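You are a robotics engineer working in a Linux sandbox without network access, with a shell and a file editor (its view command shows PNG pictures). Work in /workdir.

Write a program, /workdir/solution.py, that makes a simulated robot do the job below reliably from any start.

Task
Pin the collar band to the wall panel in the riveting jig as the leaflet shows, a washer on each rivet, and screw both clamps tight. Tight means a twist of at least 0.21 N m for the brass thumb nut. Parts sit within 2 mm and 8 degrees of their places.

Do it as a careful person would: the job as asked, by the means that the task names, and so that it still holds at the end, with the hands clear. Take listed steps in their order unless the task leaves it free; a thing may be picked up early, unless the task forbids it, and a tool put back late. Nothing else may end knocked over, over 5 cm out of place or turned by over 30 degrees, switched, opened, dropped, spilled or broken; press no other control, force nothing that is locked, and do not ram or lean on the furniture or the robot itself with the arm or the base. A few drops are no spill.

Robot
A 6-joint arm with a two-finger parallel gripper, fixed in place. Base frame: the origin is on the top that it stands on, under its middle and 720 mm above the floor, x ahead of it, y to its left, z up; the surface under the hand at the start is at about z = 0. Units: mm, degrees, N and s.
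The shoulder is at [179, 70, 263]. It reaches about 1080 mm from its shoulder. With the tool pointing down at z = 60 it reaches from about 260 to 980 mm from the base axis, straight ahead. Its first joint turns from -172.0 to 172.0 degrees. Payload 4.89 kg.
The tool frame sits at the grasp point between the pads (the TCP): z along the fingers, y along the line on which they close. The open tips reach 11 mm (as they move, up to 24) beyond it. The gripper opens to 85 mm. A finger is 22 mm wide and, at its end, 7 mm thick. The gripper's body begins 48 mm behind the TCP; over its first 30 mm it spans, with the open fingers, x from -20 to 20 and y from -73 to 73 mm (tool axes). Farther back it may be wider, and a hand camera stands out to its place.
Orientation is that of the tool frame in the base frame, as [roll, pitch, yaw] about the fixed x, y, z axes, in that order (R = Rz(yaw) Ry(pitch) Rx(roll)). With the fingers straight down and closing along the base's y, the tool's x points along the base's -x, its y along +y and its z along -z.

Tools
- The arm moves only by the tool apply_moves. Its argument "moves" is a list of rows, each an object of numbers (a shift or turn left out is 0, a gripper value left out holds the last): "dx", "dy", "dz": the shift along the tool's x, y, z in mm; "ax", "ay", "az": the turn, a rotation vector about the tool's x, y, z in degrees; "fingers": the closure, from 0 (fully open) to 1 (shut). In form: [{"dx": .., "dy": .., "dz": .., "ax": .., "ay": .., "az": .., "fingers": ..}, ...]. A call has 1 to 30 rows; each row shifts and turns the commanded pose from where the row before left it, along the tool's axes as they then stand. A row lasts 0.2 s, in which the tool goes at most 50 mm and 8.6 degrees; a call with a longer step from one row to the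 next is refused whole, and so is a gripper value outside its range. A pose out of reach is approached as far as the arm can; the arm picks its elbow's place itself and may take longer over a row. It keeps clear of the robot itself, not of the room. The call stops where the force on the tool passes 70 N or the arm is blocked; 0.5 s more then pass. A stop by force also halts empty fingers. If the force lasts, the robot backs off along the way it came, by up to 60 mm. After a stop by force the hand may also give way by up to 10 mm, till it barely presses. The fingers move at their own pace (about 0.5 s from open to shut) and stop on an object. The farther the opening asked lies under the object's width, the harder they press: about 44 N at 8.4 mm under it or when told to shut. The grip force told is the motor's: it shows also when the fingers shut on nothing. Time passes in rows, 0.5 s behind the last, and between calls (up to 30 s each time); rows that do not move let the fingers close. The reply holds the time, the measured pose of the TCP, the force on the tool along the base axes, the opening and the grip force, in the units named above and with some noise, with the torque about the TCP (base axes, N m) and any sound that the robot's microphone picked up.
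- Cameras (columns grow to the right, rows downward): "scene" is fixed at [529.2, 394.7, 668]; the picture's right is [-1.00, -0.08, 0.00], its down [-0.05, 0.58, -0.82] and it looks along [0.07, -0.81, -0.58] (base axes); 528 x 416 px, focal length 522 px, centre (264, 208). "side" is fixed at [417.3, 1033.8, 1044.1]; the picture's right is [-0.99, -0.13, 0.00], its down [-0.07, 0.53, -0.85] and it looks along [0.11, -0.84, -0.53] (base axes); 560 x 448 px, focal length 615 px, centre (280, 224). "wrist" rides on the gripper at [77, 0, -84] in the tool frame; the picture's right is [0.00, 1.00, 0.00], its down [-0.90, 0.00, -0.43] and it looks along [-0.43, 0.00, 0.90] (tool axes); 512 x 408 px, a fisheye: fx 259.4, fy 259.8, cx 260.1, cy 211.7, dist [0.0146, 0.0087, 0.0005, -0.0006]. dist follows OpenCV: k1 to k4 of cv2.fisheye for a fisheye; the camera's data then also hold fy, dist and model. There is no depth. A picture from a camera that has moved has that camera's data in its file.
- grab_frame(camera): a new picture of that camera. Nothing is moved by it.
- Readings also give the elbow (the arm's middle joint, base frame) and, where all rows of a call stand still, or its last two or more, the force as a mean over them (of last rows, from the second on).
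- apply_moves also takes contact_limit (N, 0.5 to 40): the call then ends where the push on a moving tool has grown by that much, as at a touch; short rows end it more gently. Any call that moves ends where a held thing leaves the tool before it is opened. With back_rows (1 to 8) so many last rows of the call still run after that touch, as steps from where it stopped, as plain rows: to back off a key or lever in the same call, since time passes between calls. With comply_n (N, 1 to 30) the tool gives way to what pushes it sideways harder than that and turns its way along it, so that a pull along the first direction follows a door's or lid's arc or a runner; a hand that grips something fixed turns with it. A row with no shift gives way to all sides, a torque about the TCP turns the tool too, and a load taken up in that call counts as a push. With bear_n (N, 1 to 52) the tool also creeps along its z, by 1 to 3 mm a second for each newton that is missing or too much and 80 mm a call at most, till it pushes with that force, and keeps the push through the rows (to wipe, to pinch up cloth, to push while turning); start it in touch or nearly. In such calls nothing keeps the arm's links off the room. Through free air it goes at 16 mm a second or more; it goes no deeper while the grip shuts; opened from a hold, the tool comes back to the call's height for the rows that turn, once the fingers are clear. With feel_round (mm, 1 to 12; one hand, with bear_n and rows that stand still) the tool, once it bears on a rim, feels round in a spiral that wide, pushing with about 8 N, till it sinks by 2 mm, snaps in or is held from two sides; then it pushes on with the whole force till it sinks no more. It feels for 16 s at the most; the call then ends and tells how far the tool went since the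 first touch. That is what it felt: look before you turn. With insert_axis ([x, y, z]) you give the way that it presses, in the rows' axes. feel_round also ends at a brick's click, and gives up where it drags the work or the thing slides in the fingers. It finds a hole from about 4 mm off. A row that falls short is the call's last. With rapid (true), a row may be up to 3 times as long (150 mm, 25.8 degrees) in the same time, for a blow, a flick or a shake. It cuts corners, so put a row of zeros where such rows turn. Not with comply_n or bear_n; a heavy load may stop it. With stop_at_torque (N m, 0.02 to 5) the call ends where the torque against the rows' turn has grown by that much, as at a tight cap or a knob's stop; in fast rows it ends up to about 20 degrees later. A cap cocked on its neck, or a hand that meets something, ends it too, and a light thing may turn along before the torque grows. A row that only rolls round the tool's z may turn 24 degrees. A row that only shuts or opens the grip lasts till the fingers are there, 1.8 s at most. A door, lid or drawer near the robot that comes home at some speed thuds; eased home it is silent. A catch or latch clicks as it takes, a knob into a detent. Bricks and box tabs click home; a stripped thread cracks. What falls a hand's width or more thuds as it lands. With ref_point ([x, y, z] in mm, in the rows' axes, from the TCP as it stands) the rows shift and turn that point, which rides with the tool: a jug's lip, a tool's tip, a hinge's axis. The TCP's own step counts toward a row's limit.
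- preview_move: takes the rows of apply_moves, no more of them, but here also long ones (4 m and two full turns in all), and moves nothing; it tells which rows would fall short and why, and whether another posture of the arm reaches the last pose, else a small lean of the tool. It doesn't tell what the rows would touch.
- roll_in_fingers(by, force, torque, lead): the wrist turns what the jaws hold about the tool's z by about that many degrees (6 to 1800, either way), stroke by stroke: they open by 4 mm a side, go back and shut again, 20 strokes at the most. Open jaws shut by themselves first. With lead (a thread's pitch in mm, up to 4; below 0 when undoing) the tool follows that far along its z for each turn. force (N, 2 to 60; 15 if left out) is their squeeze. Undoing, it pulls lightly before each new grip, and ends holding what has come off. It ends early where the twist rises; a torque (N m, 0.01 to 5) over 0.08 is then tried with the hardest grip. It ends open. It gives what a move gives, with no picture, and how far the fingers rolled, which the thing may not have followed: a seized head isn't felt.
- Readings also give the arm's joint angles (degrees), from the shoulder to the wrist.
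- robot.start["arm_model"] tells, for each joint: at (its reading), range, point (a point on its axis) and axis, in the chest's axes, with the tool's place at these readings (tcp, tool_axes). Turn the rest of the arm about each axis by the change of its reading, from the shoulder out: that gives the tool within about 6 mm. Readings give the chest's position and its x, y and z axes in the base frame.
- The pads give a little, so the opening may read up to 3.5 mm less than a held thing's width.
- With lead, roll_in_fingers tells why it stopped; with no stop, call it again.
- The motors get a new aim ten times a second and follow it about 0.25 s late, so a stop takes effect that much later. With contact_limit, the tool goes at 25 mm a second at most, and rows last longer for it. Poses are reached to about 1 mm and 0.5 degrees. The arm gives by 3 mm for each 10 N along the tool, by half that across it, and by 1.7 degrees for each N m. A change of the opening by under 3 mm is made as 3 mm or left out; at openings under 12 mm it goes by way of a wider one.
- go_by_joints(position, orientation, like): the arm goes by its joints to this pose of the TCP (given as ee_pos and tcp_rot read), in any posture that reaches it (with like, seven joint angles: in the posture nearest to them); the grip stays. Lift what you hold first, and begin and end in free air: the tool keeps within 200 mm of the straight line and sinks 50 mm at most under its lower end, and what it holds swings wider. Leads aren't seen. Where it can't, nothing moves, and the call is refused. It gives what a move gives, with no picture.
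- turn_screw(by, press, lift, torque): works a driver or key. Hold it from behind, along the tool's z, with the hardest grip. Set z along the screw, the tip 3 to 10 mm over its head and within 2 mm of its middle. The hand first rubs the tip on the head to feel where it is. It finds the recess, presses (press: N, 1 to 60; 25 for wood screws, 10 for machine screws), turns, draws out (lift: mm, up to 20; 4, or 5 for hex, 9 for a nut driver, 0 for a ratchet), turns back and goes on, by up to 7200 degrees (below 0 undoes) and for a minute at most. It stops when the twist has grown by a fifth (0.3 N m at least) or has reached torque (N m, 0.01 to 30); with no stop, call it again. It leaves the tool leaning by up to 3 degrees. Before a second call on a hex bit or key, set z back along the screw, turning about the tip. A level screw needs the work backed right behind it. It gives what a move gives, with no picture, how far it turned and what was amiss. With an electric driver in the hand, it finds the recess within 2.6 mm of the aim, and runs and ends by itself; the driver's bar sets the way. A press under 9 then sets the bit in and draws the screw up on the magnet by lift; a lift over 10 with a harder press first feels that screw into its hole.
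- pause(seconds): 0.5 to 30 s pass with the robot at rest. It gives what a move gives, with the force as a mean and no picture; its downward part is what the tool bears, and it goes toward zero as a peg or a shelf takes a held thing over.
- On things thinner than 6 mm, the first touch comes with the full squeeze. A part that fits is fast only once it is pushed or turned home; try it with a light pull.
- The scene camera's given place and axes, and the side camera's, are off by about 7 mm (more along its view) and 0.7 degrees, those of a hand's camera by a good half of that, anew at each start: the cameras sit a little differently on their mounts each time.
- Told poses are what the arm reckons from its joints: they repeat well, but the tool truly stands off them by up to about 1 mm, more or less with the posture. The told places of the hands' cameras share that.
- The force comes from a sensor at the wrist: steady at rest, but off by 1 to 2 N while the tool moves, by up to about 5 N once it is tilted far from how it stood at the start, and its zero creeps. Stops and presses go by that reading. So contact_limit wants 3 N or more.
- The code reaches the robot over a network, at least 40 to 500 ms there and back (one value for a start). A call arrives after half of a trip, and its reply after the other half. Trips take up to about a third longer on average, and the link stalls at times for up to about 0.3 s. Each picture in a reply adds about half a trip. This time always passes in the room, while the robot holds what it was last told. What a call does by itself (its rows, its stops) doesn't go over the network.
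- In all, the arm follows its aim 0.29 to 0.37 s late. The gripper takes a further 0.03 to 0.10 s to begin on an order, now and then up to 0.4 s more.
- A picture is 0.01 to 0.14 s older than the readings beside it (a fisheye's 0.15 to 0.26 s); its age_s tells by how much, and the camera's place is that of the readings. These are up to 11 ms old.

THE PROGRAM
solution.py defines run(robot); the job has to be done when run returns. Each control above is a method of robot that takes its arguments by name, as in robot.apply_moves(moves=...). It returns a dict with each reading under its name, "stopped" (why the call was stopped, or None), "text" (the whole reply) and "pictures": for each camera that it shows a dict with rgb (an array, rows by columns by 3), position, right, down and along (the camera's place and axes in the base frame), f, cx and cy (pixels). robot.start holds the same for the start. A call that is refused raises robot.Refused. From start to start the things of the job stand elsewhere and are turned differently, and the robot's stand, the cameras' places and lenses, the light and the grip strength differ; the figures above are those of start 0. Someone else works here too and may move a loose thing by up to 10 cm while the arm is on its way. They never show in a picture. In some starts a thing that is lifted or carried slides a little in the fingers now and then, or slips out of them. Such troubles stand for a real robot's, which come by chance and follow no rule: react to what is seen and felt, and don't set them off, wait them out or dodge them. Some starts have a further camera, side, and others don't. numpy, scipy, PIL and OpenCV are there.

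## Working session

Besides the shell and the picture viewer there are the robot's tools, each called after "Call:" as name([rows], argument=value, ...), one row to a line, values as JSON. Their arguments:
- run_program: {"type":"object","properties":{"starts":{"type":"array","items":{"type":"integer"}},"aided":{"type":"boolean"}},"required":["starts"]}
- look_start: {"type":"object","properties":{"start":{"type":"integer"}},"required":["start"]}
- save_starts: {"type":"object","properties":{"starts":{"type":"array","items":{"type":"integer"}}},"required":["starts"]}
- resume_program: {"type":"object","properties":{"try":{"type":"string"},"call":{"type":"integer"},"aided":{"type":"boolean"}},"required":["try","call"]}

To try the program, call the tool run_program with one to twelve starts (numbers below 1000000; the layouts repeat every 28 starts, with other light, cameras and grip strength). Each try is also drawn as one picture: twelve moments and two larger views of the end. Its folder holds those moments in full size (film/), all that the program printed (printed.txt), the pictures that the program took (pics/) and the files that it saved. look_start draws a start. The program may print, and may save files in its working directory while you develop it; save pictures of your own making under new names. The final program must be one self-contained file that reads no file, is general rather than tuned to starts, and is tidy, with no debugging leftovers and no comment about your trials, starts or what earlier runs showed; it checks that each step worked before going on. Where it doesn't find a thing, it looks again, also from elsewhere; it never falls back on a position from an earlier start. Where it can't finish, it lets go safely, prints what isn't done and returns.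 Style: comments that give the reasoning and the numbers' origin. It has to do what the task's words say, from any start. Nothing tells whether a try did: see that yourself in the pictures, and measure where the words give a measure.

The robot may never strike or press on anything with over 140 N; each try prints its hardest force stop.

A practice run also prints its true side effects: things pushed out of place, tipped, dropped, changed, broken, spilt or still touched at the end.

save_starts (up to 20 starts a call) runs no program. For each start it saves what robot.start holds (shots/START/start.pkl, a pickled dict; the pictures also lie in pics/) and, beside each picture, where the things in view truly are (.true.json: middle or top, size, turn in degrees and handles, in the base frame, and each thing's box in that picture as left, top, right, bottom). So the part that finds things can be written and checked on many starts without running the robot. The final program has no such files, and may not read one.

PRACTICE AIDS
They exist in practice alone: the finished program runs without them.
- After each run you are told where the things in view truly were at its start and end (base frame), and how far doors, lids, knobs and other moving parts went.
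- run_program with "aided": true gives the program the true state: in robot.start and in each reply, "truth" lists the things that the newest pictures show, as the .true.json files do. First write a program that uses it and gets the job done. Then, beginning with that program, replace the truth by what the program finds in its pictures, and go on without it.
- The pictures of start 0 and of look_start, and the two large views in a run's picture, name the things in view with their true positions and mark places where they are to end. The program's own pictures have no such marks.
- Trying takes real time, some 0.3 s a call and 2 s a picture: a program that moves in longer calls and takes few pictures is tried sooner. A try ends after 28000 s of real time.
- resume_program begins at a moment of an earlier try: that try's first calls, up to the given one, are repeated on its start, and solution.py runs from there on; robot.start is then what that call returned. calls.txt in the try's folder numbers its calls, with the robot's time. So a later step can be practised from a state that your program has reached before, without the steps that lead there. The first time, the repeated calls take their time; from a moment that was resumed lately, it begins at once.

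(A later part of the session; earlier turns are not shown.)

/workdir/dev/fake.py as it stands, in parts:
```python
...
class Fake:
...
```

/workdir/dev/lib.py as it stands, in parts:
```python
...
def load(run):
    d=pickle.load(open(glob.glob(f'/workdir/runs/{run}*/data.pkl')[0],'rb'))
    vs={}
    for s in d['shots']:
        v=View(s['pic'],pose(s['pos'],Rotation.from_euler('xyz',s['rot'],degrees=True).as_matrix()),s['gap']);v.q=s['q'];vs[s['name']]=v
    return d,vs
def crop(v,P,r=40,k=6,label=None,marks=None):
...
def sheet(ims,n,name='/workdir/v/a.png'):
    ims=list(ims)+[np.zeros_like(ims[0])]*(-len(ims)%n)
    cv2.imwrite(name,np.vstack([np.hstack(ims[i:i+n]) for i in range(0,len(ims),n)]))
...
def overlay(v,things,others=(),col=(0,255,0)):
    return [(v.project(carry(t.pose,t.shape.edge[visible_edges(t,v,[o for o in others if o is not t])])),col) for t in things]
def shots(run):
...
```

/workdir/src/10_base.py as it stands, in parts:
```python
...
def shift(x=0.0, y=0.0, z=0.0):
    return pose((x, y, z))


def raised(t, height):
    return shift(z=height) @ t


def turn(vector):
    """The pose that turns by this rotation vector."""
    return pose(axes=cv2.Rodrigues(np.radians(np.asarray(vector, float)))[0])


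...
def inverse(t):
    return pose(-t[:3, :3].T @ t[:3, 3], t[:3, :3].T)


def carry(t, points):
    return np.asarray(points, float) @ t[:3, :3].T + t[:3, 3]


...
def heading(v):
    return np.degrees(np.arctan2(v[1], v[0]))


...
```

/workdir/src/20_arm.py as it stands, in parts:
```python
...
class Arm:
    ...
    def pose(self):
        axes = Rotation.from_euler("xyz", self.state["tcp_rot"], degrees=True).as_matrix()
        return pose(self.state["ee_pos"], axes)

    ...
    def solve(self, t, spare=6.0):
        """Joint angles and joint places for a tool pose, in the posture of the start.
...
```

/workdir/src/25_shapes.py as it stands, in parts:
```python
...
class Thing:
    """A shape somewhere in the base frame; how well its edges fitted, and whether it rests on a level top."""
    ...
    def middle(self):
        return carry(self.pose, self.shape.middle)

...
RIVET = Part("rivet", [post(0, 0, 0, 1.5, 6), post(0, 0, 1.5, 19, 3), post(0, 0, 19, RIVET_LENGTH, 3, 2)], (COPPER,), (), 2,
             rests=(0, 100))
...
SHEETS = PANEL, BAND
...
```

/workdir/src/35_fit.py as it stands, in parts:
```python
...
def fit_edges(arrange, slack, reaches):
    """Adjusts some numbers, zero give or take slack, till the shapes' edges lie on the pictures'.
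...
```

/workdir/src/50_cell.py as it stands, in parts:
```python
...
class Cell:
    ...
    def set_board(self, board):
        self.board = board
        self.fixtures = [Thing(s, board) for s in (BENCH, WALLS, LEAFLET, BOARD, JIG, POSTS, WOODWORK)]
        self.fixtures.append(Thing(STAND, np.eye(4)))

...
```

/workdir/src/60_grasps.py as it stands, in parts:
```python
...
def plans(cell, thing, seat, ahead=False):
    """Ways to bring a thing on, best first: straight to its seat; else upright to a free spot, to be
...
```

```bash
cd /workdir && for s in 28 30 31 34 35 36 38 49; do echo "--- $s"; grep -E "==| load " runs/015_start$s/log.txt | awk '/==/{n=$5;f=1;next} f{printf "%s ", n; $1=$2=$4="";print;f=0}' | sed 's/ \+/ /g; s/\[ /[/g; s/ \]/]/g' | cut -c1-140; done
```

```text
--- 28
rivet p16 [-0.1 0.1 -0. -0.1 -0.1 -0.] 0.78 [-0.1 -0. -1.3 0. -10. 0.] 0.45 true [0.5 0.1 -0.5] tilt 1/0
rivet p21 [-0.4 0.1 -0. -0.1 0.2 -0.] 0.58 [0. 0.1 -3.8 -0.1 5.6 0.] 0.52 true [0.5 0.3 -0.3] tilt 1/0
rivet p26 [0.3 0.2 0. -0.1 -0.1 0.] 0.72 [0.1 0.2 -3.3 -0.1 7.1 0.] 0.68 true [-0.1 0.2 -0.5] tilt 0/0
rivet p37 [-0.3 0.3 -0. -0.1 0.1 0.] 0.78 [-0. 0.3 -0.6 -0.1 0.3 0.] 0.74 true [0.2 0.1 -0.1] tilt 0/0
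rivet p55 [-0.7 -0. -0.1 -0. 0. -0.] 0.5 [-0. -0. -1.3 -0. 0.1 0.] 0.5 true [0.5 -0.2 -0.2] tilt 0/0
rivet p68 [-0.1 -0. -0. -0. -0.1 0.] 0.75 [-0. -0. -0.7 -0. 0.5 -0.] 0.5 true [1.2 0.6 -0.1] tilt 1/0
panel p75 [-0.2 0.1 0.8 -0. -0.2 0.1] 0.9 [-0.2 0.2 1.2 0.2 -0.2 0.1] 0.89 true [0.1 -0.6 -0.1] tilt 1/0
band p90 [-0.1 0.1 0.2 0.1 0.1 0.1] 0.71 [-0.2 0. 1. 0.8 0.1 0.1] 0.61 true [0.2 -0.2 -0.1] tilt 0/0
washer p95 [0.5 0.1 0. -0. -0. -0.] 0.58 [0. 0.1 0.9 0. -1.1 0.] 0.54 true [0. 0.1 0.1] tilt 4/0
washer p100 [0.5 0.2 0. 0. -0. -0.] 0.59 [0. 0.2 0.8 0. -0.1 -0.] 0.59 true [0.1 -0.1 -0.1] tilt 1/1
washer p105 [0.1 0.2 0. 0. -0. -0.] 0.62 [-0. 0.2 0.2 0. -0.1 -0.] 0.62 true [0.7 -0.4 -0.7] tilt 3/0
washer p110 [0.2 0.2 0. 0. -0. -0.] 0.62 [-0. 0.2 0.4 0. -0.2 -0.] 0.62 true [0.3 0.2 -0.5] tilt 1/0
washer p115 [0.4 0.1 0. 0. -0. 0.] 0.65 [-0. 0.1 0.7 0. -0.4 0.] 0.59 true [-0. 0.2 -0.2] tilt 2/0
clamp p120 [-0.4 0. -0. 0. 0.1 -0.] 0.6 [0.2 0. -0.5 0. 1.2 -0.1] 0.59 true [-0.2 -0. 0.1] tilt 0/0
clamp p125 [-0.1 0.1 -0. 0. -0. 0.1] 0.65 [-0.1 0.1 -0.1 0. -0.2 0.1] 0.65 true [-0.5 0.1 -0.2] tilt 0/0
nut p130 [-0.4 -0.1 -0. -0. 0.1 -0.] 0.88 [0.1 -0.2 -1. -0. -4.6 -0.] 0.96 true [0.5 -0.3 -0.3] tilt 0/0
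nut p141 [-0.7 -0. -0.1 0. 0.1 -0.] 0.9 [0. 0. -1.5 0. -3.4 0.] 0.85 true [0.2 -0.3 0.3] tilt 0/0
--- 30
rivet p16 [0.2 -0.1 0. 0. 0. 0.] 0.23 [0.1 0.2 0.8 -0.1 6.6 0.] 0.7 true [0.4 0.5 3.4] tilt 1/0
rivet p27 [-0. -0. -0. 0. -0. 0.] 0.85 [0. -0. -0.1 0. -0. 0.] 0.85 true [0.4 0.8 0.7] tilt 0/0
rivet p32 [-0.2 0.3 -0. -0.2 -0.1 -0.] 0.81 [-0. 0.3 -0.1 -0.2 -0.5 -0.] 0.81 true [1. 1. -0.2] tilt 1/0
rivet p37 [0.2 0.3 0. -0.2 0. -0.] 0.84 [-0. 0.4 -2.3 -0.2 6.6 0.] 0.75 true [0.6 1. -0.2] tilt 1/0
rivet p42 [-0.5 0. -0.1 -0. -0. -0.] 1.0 [0.1 0. -3. 0. 6.9 -0.] 0.77 true [1.4 0.3 -0.7] tilt 0/0
--- 31
rivet p16 [-0.2 0.1 -0. -0. 0. 0.] 0.53 [-0. 0.1 -0.3 -0. 0.1 -0.] 0.56 true [0.2 0.2 -0.1] tilt 1/0
rivet p21 [-0.3 0. -0. 0. -0.1 -0.] 0.64 [-0. 0. -0.5 0. -0.4 -0.] 0.61 true [0.7 -0.3 -0.2] tilt 0/0
rivet p26 [0.1 -0. 0. 0. -0.1 0.] 0.61 [0. -0. 0.3 0. -0.8 0.] 0.61 true [0.8 -0.2 -0.3] tilt 1/0
rivet p31 [0.5 0.3 0. -0.1 0.3 -0.] 0.72 [-0. 0.3 0.8 -0.1 1.3 0.] 0.68 true [0. -0.2 -0.3] tilt 0/0
--- 34
rivet p16 [-0. 0.1 -0. -0.1 0.2 0.] 0.81 [-0.1 0.1 -0. -0.1 0.8 0.] 0.83 true [1.9 0.5 -0.4] tilt 1/0
rivet p21 [-0.5 0.1 -0. -0. -0.1 0.] 0.79 [-0.1 0.1 -0.7 -0. -0.4 -0.] 0.76 true [1.3 0.8 -0.4] tilt 1/0
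rivet p26 [0.6 0.1 0.1 -0. -0.1 -0.] 0.71 [-0.2 -0. 0.4 -0. -9.1 -0.] 0.54 true [1.1 0.6 0.3] tilt 0/0
rivet p35 [0.1 0. 0. -0. -0.1 0.] 0.69 [-0. 0. 0.2 0. -0.4 0.] 0.7 true [0. 0.7 -0.3] tilt 0/0
rivet p50 [0.1 0.2 0. -0.1 0.2 0.] 0.54 [0.1 0.2 -3. -0.1 7.3 0.] 0.41 true [-0.9 1.1 0.3] tilt 1/0
panel p57 [0.1 -0. 0.6 -0.7 -0.3 0.2] 0.89 [0.1 -0. 0.6 -0.7 -0.2 0.2] 0.89 true [1.3 -1.7 -0.2] tilt 1/1
band p62 [0.2 0. 0.4 -0.3 -0.3 0.] 0.75 [-1.4 -1.5 -6.9 0.1 -2.3 -0.] 0.53 true [0.4 -0.8 0.5] tilt 0/1
washer p67 [-0.1 0.1 -0. -0. 0. 0.] 0.77 [0. 0.1 -0.2 -0. 0.3 0.] 0.77 true [-0.9 0.1 -0.2] tilt 4/0
washer p72 [-0.5 0.1 -0.1 -0. 0.1 -0.] 0.75 [-0. 0.1 -0.8 -0. 1.7 0.] 0.82 true [-1.2 -0.4 -0.4] tilt 3/0
washer p77 [-0.2 0.3 -0. 0. 0.1 -0.] 0.76 [-0.1 0.3 -0.3 0. 0.6 0.] 0.76 true [-1. -0.6 0.1] tilt 0/0
washer p82 [0.8 0.2 0.1 0. -0. 0.] 0.7 [0. 0.2 1.2 0. -0.2 0.] 0.77 true [-1.2 -0.6 -0.5] tilt 1/0
washer p87 [-0.1 0.2 -0. 0. 0. -0.] 0.79 [0. 0.2 -0.1 0. 0.5 -0.] 0.79 true [-0.8 -0.2 -0.5] tilt 1/0
clamp p92 [-0.4 -0.2 0.1 0. -0.2 -0.2] 0.65 [-0.5 -0.2 0.3 0. -0.7 -0.1] 0.65 true [0.9 -1.7 0.5] tilt 0/0
clamp p97 [-0.5 -0.2 -0.1 -0. 0.3 -0.1] 0.8 [-0.1 -0.2 -0.5 -0. 0.8 -0.1] 0.82 true [0.8 -1.2 0.5] tilt 0/0
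nut p102 [0.1 -0.1 0. -0. -0.1 -0.] 0.75 [0.1 -0.1 -0.1 -0. -3.8 -0.] 0.83 true [1.6 -0.5 -0.5] tilt 1/0
nut p107 [-0. 0.2 0. 0. 0.1 -0.] 0.84 [0.1 0.2 -0.3 0. -3.4 0.] 0.88 true [-0.7 0.7 -0.1] tilt 1/0
--- 35
rivet p16 [0.4 0.1 0. -0.1 0.1 0.] 0.79 [-0.1 -0. -3.1 0. -3.5 0.] 0.28 true [-0.2 -0.2 0.1] tilt 0/0
rivet p21 [0.1 0.1 0. -0.1 0.1 0.] 0.67 [0. 0.1 -2.3 -0.1 6.3 0.] 0.63 true [0.7 0.3 0.3] tilt 1/0
rivet p32 [-0.1 0.1 0. -0.1 -0.2 -0.] 0.82 [-0.1 0.1 -0. -0.1 -0.6 -0.] 0.85 true [0.9 -0.1 -0.2] tilt 1/0
rivet p37 [-0.2 0. -0. -0. 0.1 0.] 0.8 [-0. 0.1 -2.8 -0. 5.5 0.] 0.59 true [0.6 0.4 0.4] tilt 0/0
rivet p42 [-0.1 0.1 -0. -0. 0. -0.] 0.8 [0. 0.2 -3. -0.1 6.1 0.] 0.65 true [0.4 0.1 0.4] tilt 1/0
rivet p47 [-0. 0. -0. -0. 0.1 0.] 0.67 [0. -0. -3.5 -0. 4.3 0.] 0.67 true [0.2 0.3 -0.7] tilt 0/0
rivet p58 [0.1 0. 0. -0. -0.3 0.] 0.86 [-0. 0. 0.2 -0. -1.5 -0.] 0.85 true [0.5 0. 0.1] tilt 1/0
panel p65 [0.1 -0.2 0.2 -0.5 0.2 0.3] 0.78 [0.4 0.2 -0.3 -0.5 -0.1 0.2] 0.73 true [0.3 -1.2 -0.5] tilt 1/0
band p70 [0.3 0.6 -0.2 -0.5 -0.1 -0.] 0.72 [0.3 0.6 -0.2 -0.5 -0.2 -0.] 0.71 true [-0.7 -0.8 -0.5] tilt 1/0
washer p75 [0.2 0.3 0. 0. 0. -0.] 0.62 [-0.1 0.3 0.5 0. 0.2 0.] 0.55 true [0.4 -0.6 -0.2] tilt 4/0
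washer p80 [0.4 0.2 0.1 0. 0. 0.] 0.53 [-0.1 0.2 0.9 0. 0.3 -0.] 0.6 true [0.5 -0.3 0.3] tilt 5/0
washer p85 [-0.1 0.2 0. 0. 0. -0.] 0.52 [-0.1 0.2 0.2 0. 0.6 -0.] 0.52 true [0.4 -0.2 -0.] tilt 1/0
washer p90 [-0.2 0.2 0. 0. 0.1 0.] 0.78 [-0.1 0.1 0.5 0. 3. -0.] 0.48 true [1.1 -0.6 -0.] tilt 3/0
washer p95 [0.2 0.2 0. 0. 0. -0.] 0.69 [-0.1 0.2 0.6 0. 0.9 -0.] 0.66 true [0.1 -0. -0.1] tilt 2/0
clamp p100 [0.1 0.3 0.1 0. -0.1 0.] 0.69 [-0. 0.3 0.3 0.1 -0.2 0.] 0.72 true [-0.5 -1.2 0.1] tilt 0/0
clamp p109 [0.6 0.1 0. 0. 0. 0.1] 0.77 [0.4 0.1 0.3 0.1 -0. 0.1] 0.72 true [-0.7 -1.1 0.1] tilt 1/0
nut p117 [-0. 0.2 -0. 0. -0.1 -0.] 0.83 [0.1 0.3 -0.5 0.1 -3.7 0.] 0.96 true [0.2 -0.5 0.] tilt 1/0
nut p122 [0.5 0.1 0.1 0. -0.1 -0.] 0.39 [-0.1 0.4 1.8 0.1 2.3 -0.] 0.65 true [0.1 0.5 1.9] tilt 0/0
--- 36
rivet p16 [0.2 -0.3 0. 0.1 -0. -0.] 0.77 [-0.1 -0.2 0.5 0.1 -0. 0.] 0.85 true [-0.4 0.1 0.2] tilt 0/0
rivet p21 [-0.1 -0. -0. -0. -0. -0.] 0.7 [0. -0. -0.1 -0. -0.2 0.] 0.7 true [0. -0.2 -0.1] tilt 0/0
rivet p26 [0. -0.2 0. 0.1 -0. -0.] 0.57 [0. -0.3 -2.8 0.1 6.2 -0.] 0.57 true [0.7 0.1 0.2] tilt 0/0
rivet p37 [-0.2 -0.1 -0. 0. 0.1 0.] 0.63 [-0.1 -0.1 -0.2 0.1 0.7 -0.] 0.68 true [0.5 0.4 -0.2] tilt 1/0
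rivet p42 [0.1 0.2 -0. -0.2 0.4 0.] 0.83 [0.1 0.3 -0. -0.2 1.1 0.] 0.78 true [0. -0.1 -0.3] tilt 0/0
rivet p47 [-0.2 0.1 -0. 0. 0. 0.] 0.67 [0.1 0. -2.6 0. 7.5 0.] 0.53 true [0.5 -0.1 0.2] tilt 1/0
panel p54 [-0.1 0.1 -0.7 -1.7 -2.6 0.2] 0.53 [-3.1 -0.5 -6.9 -1.3 1.3 1.1] 0.45 true [-0.6 -0.6 2.4] tilt 4/3
band p69 [0.4 0.1 -0.7 -1. 0.4 0.1] 0.75 [0.4 0. -0.1 -0.4 0.7 0.2] 0.7 true [-0.4 -0.8 0.7] tilt 0/1
washer p74 [-0.3 0.1 -0.1 -0. -0.1 0.] 0.71 [0.1 0.1 -0.7 -0. -0.2 -0.] 0.7 true [-0.2 0.1 0.5] tilt 2/0
washer p79 [-1.2 -0.1 -0.1 -0. 0. 0.] 0.7 [-0.1 -0.2 -1.9 -0. 1.2 0.] 0.78 true [0.7 -0.2 -1.5] tilt 1/0
washer p84 [0.3 -0. 0. -0. 0. 0.] 0.64 [0. -0. 0.5 -0. 0.1 0.] 0.66 true [0.2 0.3 0.9] tilt 1/0
washer p89 [0.1 -0.1 0. 0. -0. -0.] 0.7 [0. -0.1 0.1 0. -0.4 -0.] 0.71 true [0.5 -0.1 0.3] tilt 1/0
washer p94 [-0.3 -0.2 -0.1 -0. -0.1 -0.] 0.78 [-0. -0.2 -0.6 -0. -0.6 -0.] 0.78 true [0.9 -0.2 -0.5] tilt 1/0
clamp p99 [0.2 0.2 0. 0. 0.2 0.1] 0.67 [0.2 0.2 0.3 0. 0.8 0.1] 0.67 true [0.4 -0.4 0.5] tilt 0/0
clamp p105 [0. 0.2 -0. -0.1 0.3 0.3] 0.69 [0.1 0.2 -0.1 -0. 0.9 0.3] 0.69 true [-0.3 0.3 -0.1] tilt 1/0
nut p110 [-0.7 0. -0.1 0. 0.1 0.] 0.84 [0.1 0. -1.5 0. -4.1 0.] 1.0 true [0.2 -0.1 -0.2] tilt 1/0
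nut p118 [0.1 -0. 0. -0. -0. -0.] 0.79 [0. -0. 0.2 -0. 1.6 0.] 0.92 true [0.9 -0. -0.4] tilt 0/0
--- 38
rivet p16 [-0.3 0.1 -0. -0. -0. -0.] 0.65 [0. 0.1 -3.3 -0. 5.6 0.] 0.59 true [-0.1 -0.4 0.] tilt 0/0
rivet p21 [0.1 0.2 0. -0.1 0.1 -0.] 0.52 [0. 0. -2.8 -0. 7.8 0.] 0.58 true [-0.8 -0.5 -0.2] tilt 1/0
rivet p32 [-0.4 0. -0. -0. -0.2 -0.] 0.72 [-0. 0. -3.4 0. 5. 0.] 0.63 true [0.2 -0.2 -0.1] tilt 1/0
rivet p37 [-0.4 0. -0. -0. 0.2 0.] 0.76 [-0. 0. -0.7 -0. 0.6 -0.] 0.72 true [-0.3 -0.9 0.1] tilt 1/0
rivet p42 [-0. 0.2 0. -0.1 -0. 0.] 0.6 [-0. 0.1 -3. -0.1 5.1 0.] 0.5 true [-0.1 -0.4 -1.] tilt 0/0
rivet p47 [0. 0. 0. 0. -0.1 0.] 0.73 [-0. 0. 1.3 0. -4.3 0.] 0.55 true [-0.4 -0.4 -0.8] tilt 1/0
panel p54 [0.2 0.8 0.4 -0.6 0.1 0.1] 0.9 [0.2 0.8 0.6 -0.5 0.2 0.1] 0.88 true [0.7 -0.8 0.2] tilt 1/1
band p69 [0.3 0.7 0.7 -0.5 -0.1 -0.1] 0.76 [0. -0. 4.3 -6.9 1. -0.2] 0.62 true [1. -0.5 -0.] tilt 0/1
washer p74 [-0.2 -0.1 -0. 0. 0. -0.] 0.64 [0. -0. -0.4 0. -0.2 -0.] 0.6 true [1.3 0.1 -0.5] tilt 0/0
washer p79 [-0.7 -0. -0.1 0. 0.1 0.] 0.5 [-0.1 -0. -1.1 0. 1. 0.] 0.54 true [0.5 0.5 -0.7] tilt 4/0
washer p85 [-0.1 -0.2 -0. -0. -0.1 -0.] 0.77 [0. -0.1 -0.4 -0. -1.4 -0.] 0.76 true [0.1 0.8 -0.5] tilt 0/0
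washer p90 [-0.8 -0.2 -0.1 0. -0. 0.] 0.38 [-0. -0.1 -1.6 -0. -0.2 -0.] 0.42 true [0.5 0.2 0.1] tilt 3/0
washer p95 [-0.4 0.1 -0. 0. -0. 0.] 0.57 [0. -0.1 -1.1 0. -1.4 0.] 0.65 true [0.6 0.1 -0.7] tilt 4/0
clamp p100 [1. -0. 0.1 0. 0. 0.] 0.69 [0.2 -0. 1.7 0. -0.3 0.] 0.63 true [0.1 -0.1 0.4] tilt 0/0
clamp p108 [0.2 -0.2 0. -0. 0. -0.1] 0.64 [0.5 -0.2 1.7 -0.1 -4.3 0.] 0.71 true [-0.1 0.3 -0.4] tilt 0/0
nut p113 [-0.4 0.2 -0. 0. 0. 0.] 0.75 [-0.1 0.2 -0.7 0. 2.8 -0.] 0.85 true [-0.3 -0.9 0.2] tilt 0/0
nut p122 [-0.5 0.3 -0. 0.1 0. -0.] 0.65 [-0. 0.2 -1.1 0. -3. 0.] 0.68 true [0.4 -0.8 -0.2] tilt 0/0
--- 49
rivet p16 [-0.5 0.1 -0.1 -0.1 -0. -0.] 0.61 [0. 0.1 -0.9 -0.1 -0.3 -0.] 0.67 true [0.7 -0.7 -0.2] tilt 0/0
rivet p21 [-0.2 0.1 -0. -0. -0. 0.] 0.84 [-0. 0.1 -0.4 -0. 0. 0.] 0.81 true [0.5 -0.2 -0.4] tilt 0/0
rivet p26 [-0.2 0. -0. -0.1 -0.1 0.] 0.87 [0. 0. -0.2 -0.1 -0.6 -0.] 0.84 true [0.7 -0.3 -0.3] tilt 1/0
rivet p31 [-0.3 0.2 -0. -0.1 0. -0.] 0.79 [-0. 0.2 -0.5 -0.1 -0.2 -0.] 0.76 true [1.1 -0.1 0.6] tilt 0/0
rivet p36 [0.3 0.1 0. -0.1 -0.1 0.] 0.73 [0.1 0.2 0.4 -0.1 0.2 0.] 0.74 true [1.1 0.1 0.2] tilt 1/0
panel p43 [-0.1 -0.1 -0.2 -0.3 -0.4 0.2] 0.85 [-1.3 1.1 -1.5 0.3 -0.4 0.3] 0.71 true [-0.7 -0.3 -0.2] tilt 1/0
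band p58 [0. 0.2 -0.7 -0.4 -0.3 -0.1] 0.79 [-0.1 -0.7 2. -6.4 0.2 -0.2] 0.58 true [-0.9 -0.1 -0.2] tilt 0/1
washer p63 [-0.3 0. -0. 0. -0. 0.] 0.74 [-0. 0. -0.4 0. 0.1 0.] 0.67 true [0.3 0. -0.7] tilt 3/0
washer p68 [0.1 -0.2 0. -0. -0.1 -0.] 0.8 [0. -0.2 0.1 -0. -0.7 -0.] 0.8 true [0.4 0.4 -0.3] tilt 0/0
washer p73 [-0.3 -0. -0. -0. -0.1 -0.] 0.8 [-0. -0. -0.5 0. -0.3 0.] 0.8 true [0.3 0.4 -0.2] tilt 2/0
washer p78 [0.2 -0. 0. -0. 0. -0.] 0.62 [-0. -0. 0.4 -0. -0. -0.] 0.62 true [0.1 0.2 0.3] tilt 2/0
washer p83 [-0.3 -0.1 -0. 0. -0. -0.] 0.77 [-0.1 -0.1 -0.5 0. 0.2 -0.] 0.73 true [-0. 1. -0.4] tilt 3/0
clamp p88 [0.4 -0. -0. 0. 0. -0.1] 0.63 [0.4 -0. -0.1 0. -1.6 -0.1] 0.61 true [-0.5 -0.3 0.3] tilt 0/0
clamp p96 [0.6 -0.1 0. -0. 0.2 0.] 0.8 [0.4 -0.1 0.8 -0. 1. -0.] 0.8 true [-0.4 -0.8 0.8] tilt 0/0
nut p104 [-0.1 0.2 -0. 0. -0.1 0.] 0.71 [0.1 0.1 -0.6 0. -4.4 0.] 0.83 true [0.2 -0.4 0.] tilt 2/0
nut p113 [-0. 0.2 0. 0. 0. 0.] 0.8 [-0.1 0.3 0.1 0.1 -3.2 0.] 0.72 true [-0.1 -0.3 0.1] tilt 2/0
```

View /workdir/runs/015_start31/film.png

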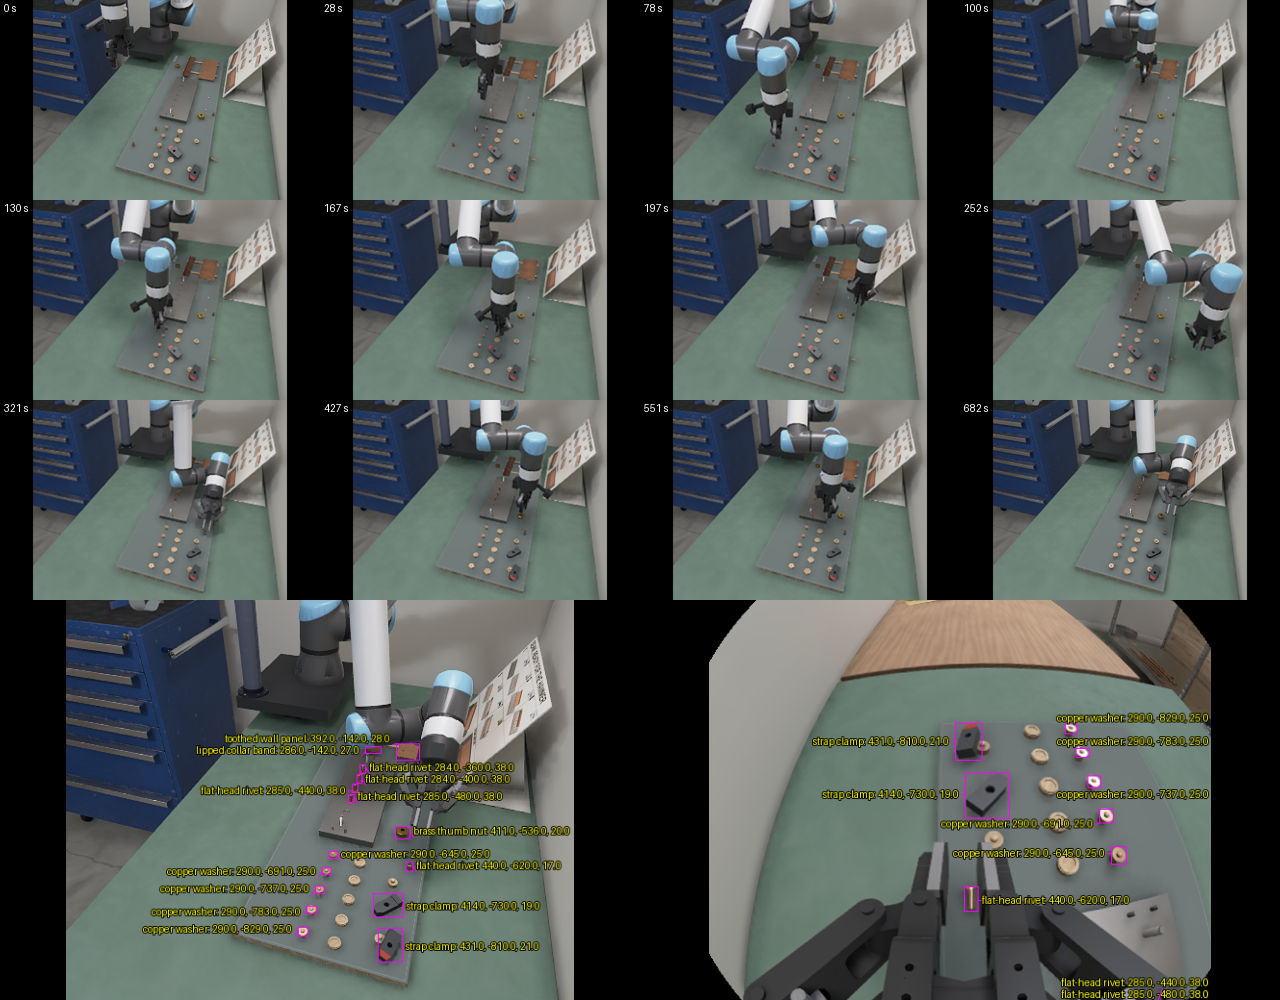

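```bash
cd /workdir
for k in rivet panel band washer clamp nut; do echo -n "$k: "; cat runs/015_*/log.txt | awk -v k=$k '/==/{n=$5} $4=="in"&&n==k{printf "%s%s ",$5,substr($8,1,1)}'; echo; done | cut -c1-600; for k in rivet panel band washer clamp nut; do echo -n "sits $k: "; cat runs/015_*/log.txt | awk -v k=$k '$4=="in"{f=1} $4=="sits"&&$5==k&&f{printf "%s/%s ",$6,$7;f=0}'; echo; done | cut -c1-500; grep -hE " (roll|again) " runs/015_start3[45]/log.txt | cut -c1-130
```

```text
rivet: -0.9F -1.0F 4.0T 4.1T 3.8T 4.1T 4.1T 3.2T -1.1F -0.8F -1.0T 3.9T 4.2T 3.7T 4.6T 3.9T 3.6T -0.6F -0.6F -1.0F -1.3F -0.6T -1.0F -0.9F -1.5F -0.8T -1.0F -1.1F -1.3F -0.7T -0.3F 1.9T 4.0T 2.0T 3.7T 1.9T 3.6T -1.0F -0.8F -0.6F 3.3T 3.4T 2.5T 3.6T 3.0T 3.1T -0.5T -0.8F -1.0F 2.3T 2.8T 3.4T 4.0T 2.6T 2.1T -1.1T -1.0F -0.8F -1.0F 3.3T 3.1T 2.1T 3.5T 2.8T 4.0T -1.4F -1.0F -1.4F -1.5T -1.0F -0.1F -1.0F 0.4F -1.1T 
panel: -0.5F 0.2T -0.5T 0.9F -0.0T -0.3F 
band: -0.3F -0.3T -0.6T 0.4T -0.7F 0.4T 
washer: -0.5F -0.9F -0.3F -0.8F -0.6F -0.8F -0.2F -0.5F -1.1F 1.3F -0.7F -0.3F -0.9F -0.3F -0.7F 0.6F -0.8F -0.5F 0.8F 0.5F -0.9F -0.5F -0.0F 0.7F -0.9F -0.2F 0.5F 0.3F 0.1F -0.7F 
clamp: -0.3F -0.3F -0.1T 0.2T 0.0F 0.2T -0.0T -0.3T -0.2F -0.1T -0.5F -0.1F 
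nut: 6.8T 6.6T 7.2T 7.4T 7.5T 10.0T 8.5T 7.1T 7.5T 6.8T 7.8T 6.8T 
sits rivet: 0.8/0.8 0.5/0.84 0.2/0.23 0.6/0.78 0.7/0.75 0.6/0.78 0.2/0.26 0.6/0.81 0.4/0.81 0.2/0.84 0.8/0.76 0.6/0.78 0.5/0.73 0.7/0.76 0.7/0.75 0.6/0.71 0.4/0.72 0.3/0.78 0.7/0.68 0.8/0.83 0.7/0.75 0.2/0.3 0.2/0.68 0.6/0.79 0.8/0.79 0.8/0.29 0.7/0.79 0.2/0.88 0.6/0.8 0.3/0.25 0.9/0.75 0.3/0.63 0.7/0.75 0.8/0.82 0.8/0.31 0.8/0.77 0.5/0.7 0.9/0.64 0.6/0.72 0.5/0.76 0.8/0.68 0.9/0.72 0.7/0.82 0.3/0.73 
sits panel: 1.3/0.21 0.7/0.84 0.4/0.11 1.1/0.85 0.4/0.12 0.7/0.84 0.9/0.2 0.4/0.81 0.5/0.16 0.6/0.84 1.9/0.18 0.6/0.85 
sits band: 0.3/0.7 0.8/0.63 0.5/0.74 0.6/0.8 1.4/0.47 0.5/0.74 
sits washer: 0.5/0.89 0.1/0.84 0.0/0.89 0.4/0.84 0.4/0.86 0.4/0.88 0.2/0.74 0.6/0.93 0.4/0.78 0.3/0.96 0.7/0.83 0.7/0.81 0.6/0.8 0.5/1.0 0.6/0.96 0.5/0.82 0.4/0.79 0.1/0.85 0.5/0.87 0.5/0.81 0.4/0.86 0.7/0.89 0.2/0.86 0.1/0.86 0.6/0.92 0.5/0.76 0.3/0.84 0.8/0.84 0.6/0.79 0.8/0.89 
sits clamp: 0.7/0.71 0.6/0.71 0.4/0.76 0.4/0.79 0.1/0.75 0.3/0.78 0.6/0.72 0.6/0.7 0.8/0.68 0.3/0.68 0.2/0.82 0.8/0.82 
sits nut: 1.3/0.76 0.6/0.9 0.5/0.71 0.7/0.86 0.7/0.71 0.5/0.71 0.4/0.78 0.3/0.86 0.2/0.76 0.5/0.75 0.3/0.88 0.3/0.67 
  847 c515 p102 roll 2.0 5.3 None [179.4   0.2  44.8]
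  896 c517 p102 roll 4.0 2.3 None [179.2   0.2  44.7]
  946 c519 p102 roll 6.0 1.0 None [179.1   0.2  44.4]
  968 c521 p102 roll 6.03 -0.4 the twist at the wrist rose to the torque asked for [ 179.7   -0.1 -156.9]
  980 c523 p102 again the twist at the wrist rose to the torque asked for 0.0  | fingers rolled: 0.0 | strokes: 2 | stopped: the t
 1051 c545 p107 roll 2.0 5.0 None [-179.5    0.3   59.6]
 1102 c547 p107 roll 4.0 3.0 None [-179.8    0.6   59.4]
 1151 c549 p107 roll 6.0 -0.7 None [179.6   0.3  59.9]
 1165 c551 p107 roll 6.03 0.1 the twist at the wrist rose to the torque asked for [179.7  -0.1  35.6]
 1178 c553 p107 again the twist at the wrist rose to the torque asked for 0.0  | fingers rolled: 0.0 | strokes: 2 | stopped: the t
 1100 c732 p117 roll 2.0 5.2 None [179.7  -3.6  59.5]
 1150 c734 p117 roll 4.0 3.6 None [179.4  -0.3  60. ]
 1201 c736 p117 roll 6.0 1.4 None [179.4  -0.8  60.4]
 1222 c738 p117 roll 6.05 0.1 the twist at the wrist rose to the torque asked for [ 179.9   -0.4 -147.7]
 1235 c740 p117 again the twist at the wrist rose to the torque asked for 0.0  | fingers rolled: 0.0 | strokes: 2 | stopped: the t
 1327 c770 p122 roll 2.0 3.1 None [179.2   2.8 179.9]
 1380 c772 p122 roll 4.0 3.6 None [ 179.3   -0.6 -179.6]
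 1432 c774 p122 roll 6.0 -0.8 None [ 179.4   -1.  -179.5]
 1446 c776 p122 roll 6.04 0.3 the twist at the wrist rose to the torque asked for [179.9   0.  153. ]
 1459 c778 p122 again the twist at the wrist rose to the torque asked for 0.0  | fingers rolled: 0.0 | strokes: 2 | stopped: the t
```

```bash
cd /workdir && cat >> dev/lib.py <<'EOF'
def cell_at(run,v,cls=None):
    exec(open('/workdir/dev/fake.py').read(),globals())
    f=Fake(int(run.split('start')[1].split('_')[0])%28);c=(cls or Job)(f);c.set_board(v.board);c.mount=inverse(v.told)@v.camera
    c.loose=list(v.loose);c.seated=list(v.seated);c.load=v.load
    f.T=v.hand.copy();c.arm.state=dict(f.start,ee_pos=list(v.hand[:3,3]),tcp_rot=list(Rotation.from_matrix(v.hand[:3,:3]).as_euler('xyz',degrees=True)),finger_gap=v.gap)
    return c
def note(*a): pass
def truth_off(*a): return ''
def inb(c,p): return np.round(carry(inverse(c.board),p),1)
EOF
cat > tmp.py <<'EOF'
exec(open('dev/lib.py').read())
V=shots('015_start31');v=V[40];c=cell_at('015_start31',v)
t=raised(v.hand,-20);q,P=c.arm.solve(t);print(np.round(q),inb(c,P))
for run,k in (('015_start30',47),('015_start28',42)):
    V=shots(run);v=V[k];c=cell_at(run,v)
    for t in c.loose:
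        if t.shape is RIVET: print(run,inb(c,t.middle),round(t.tilt),round(heading(c.board[:3,:3].T@t.pose[:3,2])),next(plans(c,t,c.board@shift(0,0,28)),None) is not None)
    print([(inb(c,np.array(x['centre'])).tolist(),x['tilt']) for x in V[k-1].truth if 'rivet' in x['name']])
V=shots('015_start30');W=shots('015_start28');p=np.array([814,-394,5.]);p2=np.array([456,-593,5.])
sheet([crop(V[k],p,60,3,str(k),overlay(V[k],[t for t in V[47].loose if t.shape is RIVET])) for k in (44,45,46)]+[crop(W[k],p2,60,3,str(k),overlay(W[k],[t for t in W[42].loose if t.shape is RIVET])) for k in (39,40,41)],3)
EOF
python3 tmp.py
```

```text
[ -61.   59.  104.  214.  114. -162.] [[-196.5   83.8  484.1]
 [-123.2  -47.1  484.1]
 [ -23.2    9.   109.3]
 [ -88.7  125.9  109.3]
 [ -33.8  156.7  187. ]]
015_start30 [-54.1 208.9   4.5] 100 89 False
[([-39.2, -1.4, 38.0], 0), ([-53.2, 208.6, 5.0], 100), ([40.8, -0.4, 38.0], 0), ([-79.2, -0.4, 38.0], 0), ([0.8, -0.4, 38.0], 0)]
015_start28 [ 280.6 -100.    26.4] 0 -162 True
015_start28 [ 19.  212.9   4.7] 106 87 False
[([-79.8, -0.5, 38.0], 0), ([18.6, 212.3, 5.0], 100), ([0.2, 0.2, 38.0], 0), ([-39.4, 0.2, 38.0], 0), ([280.1, -97.5, 23.0], 0)]
```

View /workdir/v/a.png

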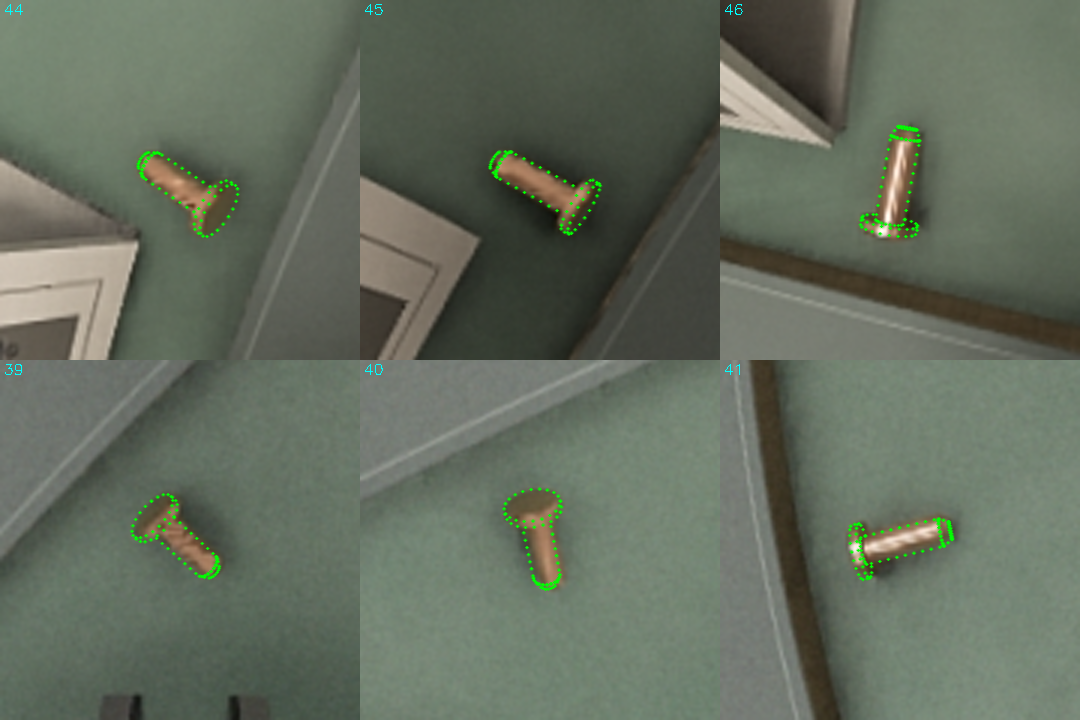

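```bash
cd /workdir && cat > tmp.py <<'EOF'
exec(open('dev/lib.py').read())
from multiprocessing import Pool
def one(s):
    run=f'015_start{s}';V=shots(run);out=[]
    for k in range(2,len(V)):
        v=V[k]
        if v.name!='insert' or V[k-1].name=='insert' or v.load.shape in SHEETS: continue
        things=v.fixtures+v.seated+v.loose;sh=v.load.shape;res=[]
        for s0 in (0,1.7,3.4,5.1):
            def held(n): return Thing(sh,shift(*v.hand[:3,:2]@n[:2])@shift(z=-s0-n[2])@v.held.pose)
            n,(share,)=fit_edges(lambda n:[(held(n),v,v.camera,things)],(.5 if s0==0 else .3,.2,.2 if s0==0 else 1),(2.5,2,1.5))
            res.append((share,n[0],n[2]+s0))
        x=min([x for x in v.truth if x['name'].endswith(sh.name)],key=lambda x:np.linalg.norm(x['centre']-v.held.middle))
        tz=v.held.middle[2]-x['centre'][2]
        b=max(res[1:])
        if b[0]>res[0][0]-0.08 and abs(b[2])>1.2 or tz>1.2 or res[0][0]<.5: out.append(f"{s} p{k} {sh.name} true dz {tz:.1f} "+' | '.join('%.2f x%.1f z%.1f'%r for r in res))
    return '\n'.join(out)
with Pool(2) as p: print('\n'.join(x for x in p.map(one,(28,30,31,34,35,36,38,49)) if x))
import json
xs=[]
for n in range(28):
    tr=json.load(open(f'shots/{n}/pics/000_scene.true.json'));tr=tr if isinstance(tr,list) else tr['things']
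    p=[t for t in tr if 'panel' in t['name']]
    if not p: continue
    p=p[0];B=shift(*p['centre'][:2])@turn(Z*p['yaw'])@shift(297,-107.7)
    for t in tr:
        q=carry(inverse(B),t['centre'])
        if t['name'].split()[-1] in('rivet','nut','clamp') and (q[0]<-40 and q[1]>150 or q[0]<-150): xs.append((n,t['name'].split()[-1],*np.round(q).astype(int).tolist()))
print(xs)
EOF
python3 tmp.py
```

```text
28 p37 rivet true dz -0.1 0.70 x-0.4 z-0.0 | 0.59 x-0.2 z0.3 | 0.34 x-0.1 z2.5 | 0.64 x0.2 z5.7
28 p95 washer true dz 0.1 0.65 x0.4 z0.0 | 0.48 x-0.1 z1.2 | 0.63 x-0.1 z2.3 | 0.41 x-0.2 z3.7
28 p125 clamp true dz -0.2 0.65 x-0.1 z-0.0 | 0.58 x0.1 z1.5 | 0.56 x-0.1 z2.1 | 0.31 x-0.0 z4.6
30 p16 rivet true dz 3.4 0.21 x0.2 z0.0 | 0.78 x0.2 z3.3 | 0.74 x0.1 z3.6 | 0.72 x-0.1 z3.9
34 p82 washer true dz -0.4 0.70 x0.8 z0.1 | 0.73 x-0.0 z1.4 | 0.73 x-0.2 z1.7 | 0.27 x0.1 z5.4
34 p92 clamp true dz 0.6 0.63 x-0.4 z0.1 | 0.57 x-0.0 z1.8 | 0.57 x-0.2 z2.2 | 0.29 x-0.1 z4.9
35 p122 nut true dz 2.0 0.39 x0.5 z0.1 | 0.39 x-0.1 z1.6 | 0.35 x-0.1 z2.6 | 0.28 x-0.1 z4.1
36 p37 rivet true dz -0.2 0.57 x-0.1 z-0.0 | 0.46 x-0.1 z1.5 | 0.50 x-0.3 z1.8 | 0.28 x0.1 z5.7
36 p79 washer true dz -1.6 0.48 x0.0 z0.0 | 0.48 x-0.2 z0.5 | 0.23 x0.2 z4.7 | 0.33 x0.0 z5.2
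38 p90 washer true dz -0.0 0.34 x-0.3 z-0.0 | 0.38 x-0.0 z1.4 | 0.38 x-0.1 z2.8 | 0.33 x0.0 z5.3
38 p100 clamp true dz 0.5 0.69 x1.0 z0.1 | 0.65 x0.2 z1.8 | 0.66 x0.0 z2.2 | 0.66 x-0.2 z2.6
38 p108 clamp true dz -0.4 0.64 x0.2 z0.0 | 0.73 x0.4 z2.4 | 0.63 x0.2 z3.0 | 0.61 x-0.1 z3.7
[(0, 'nut', -129, 180, 20), (2, 'rivet', -53, 209, 5), (3, 'nut', -275, -65, 20), (4, 'nut', -194, -80, 20), (5, 'nut', -208, -60, 20), (6, 'nut', -201, -67, 20), (7, 'nut', -236, -53, 20), (8, 'nut', -197, -77, 20), (10, 'nut', -213, -102, 20), (14, 'nut', -153, -84, 20), (15, 'nut', -193, -75, 20), (16, 'nut', -260, -51, 20), (19, 'nut', -88, 172, 20), (21, 'nut', -261, -79, 20), (22, 'nut', -195, -82, 20), (24, 'nut', -185, -90, 20), (25, 'nut', -153, 126, 20), (26, 'nut', -71, 168, 20), (27, 'nut', -158, 125, 20)]
```

```bash
cd /workdir && ls runs/015_start31/film | head -30; sed -n 171,184p runs/015_start31/calls.txt; cat > tmp.py <<'EOF'
exec(open('dev/lib.py').read())
import json
from PIL import Image
V=shots('015_start31');v=V[40];c=cell_at('015_start31',v)
q,P=c.arm.solve(v.hand);print(np.round(q),inb(c,P),inb(c,v.hand[:3,3]))
print(inb(c,V[41].hand[:3,3]))
fs=sorted(glob.glob('runs/015_start31/film/*'));
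f=[x for x in fs if '321' in x or '08' in x.split('/')[-1][:3]];print(f)
im=cv2.imread(f[0]);cv2.imwrite('v/a.png',cv2.resize(im[40:330,150:480],None,fx=3,fy=3,interpolation=cv2.INTER_CUBIC))
EOF
python3 tmp.py
```

```text
00_0s.png
01_28s.png
02_78s.png
03_100s.png
04_130s.png
05_167s.png
06_197s.png
07_252s.png
08_321s.png
09_427s.png
10_551s.png
11_682s.png
171 318.5 s apply_moves
172 318.6 s grab_frame
173 321.1 s apply_moves
174 323.0 s apply_moves
175 325.0 s apply_moves
176 327.1 s apply_moves
177 329.0 s apply_moves
178 330.1 s apply_moves
179 331.8 s apply_moves
180 333.8 s apply_moves
181 335.9 s apply_moves
182 340.5 s apply_moves
183 341.7 s apply_moves
184 343.6 s apply_moves
[ -61.   56.  105.  212.  114. -162.] [[-205.8   78.6  500.7]
 [-132.5  -52.3  500.7]
 [ -23.2    9.   129.3]
 [ -88.7  125.9  129.3]
 [ -33.8  156.7  207. ]] [164.3 155.1  67.8]
[ 78.1 160.5 139.6]
['runs/015_start31/film/08_321s.png']
```

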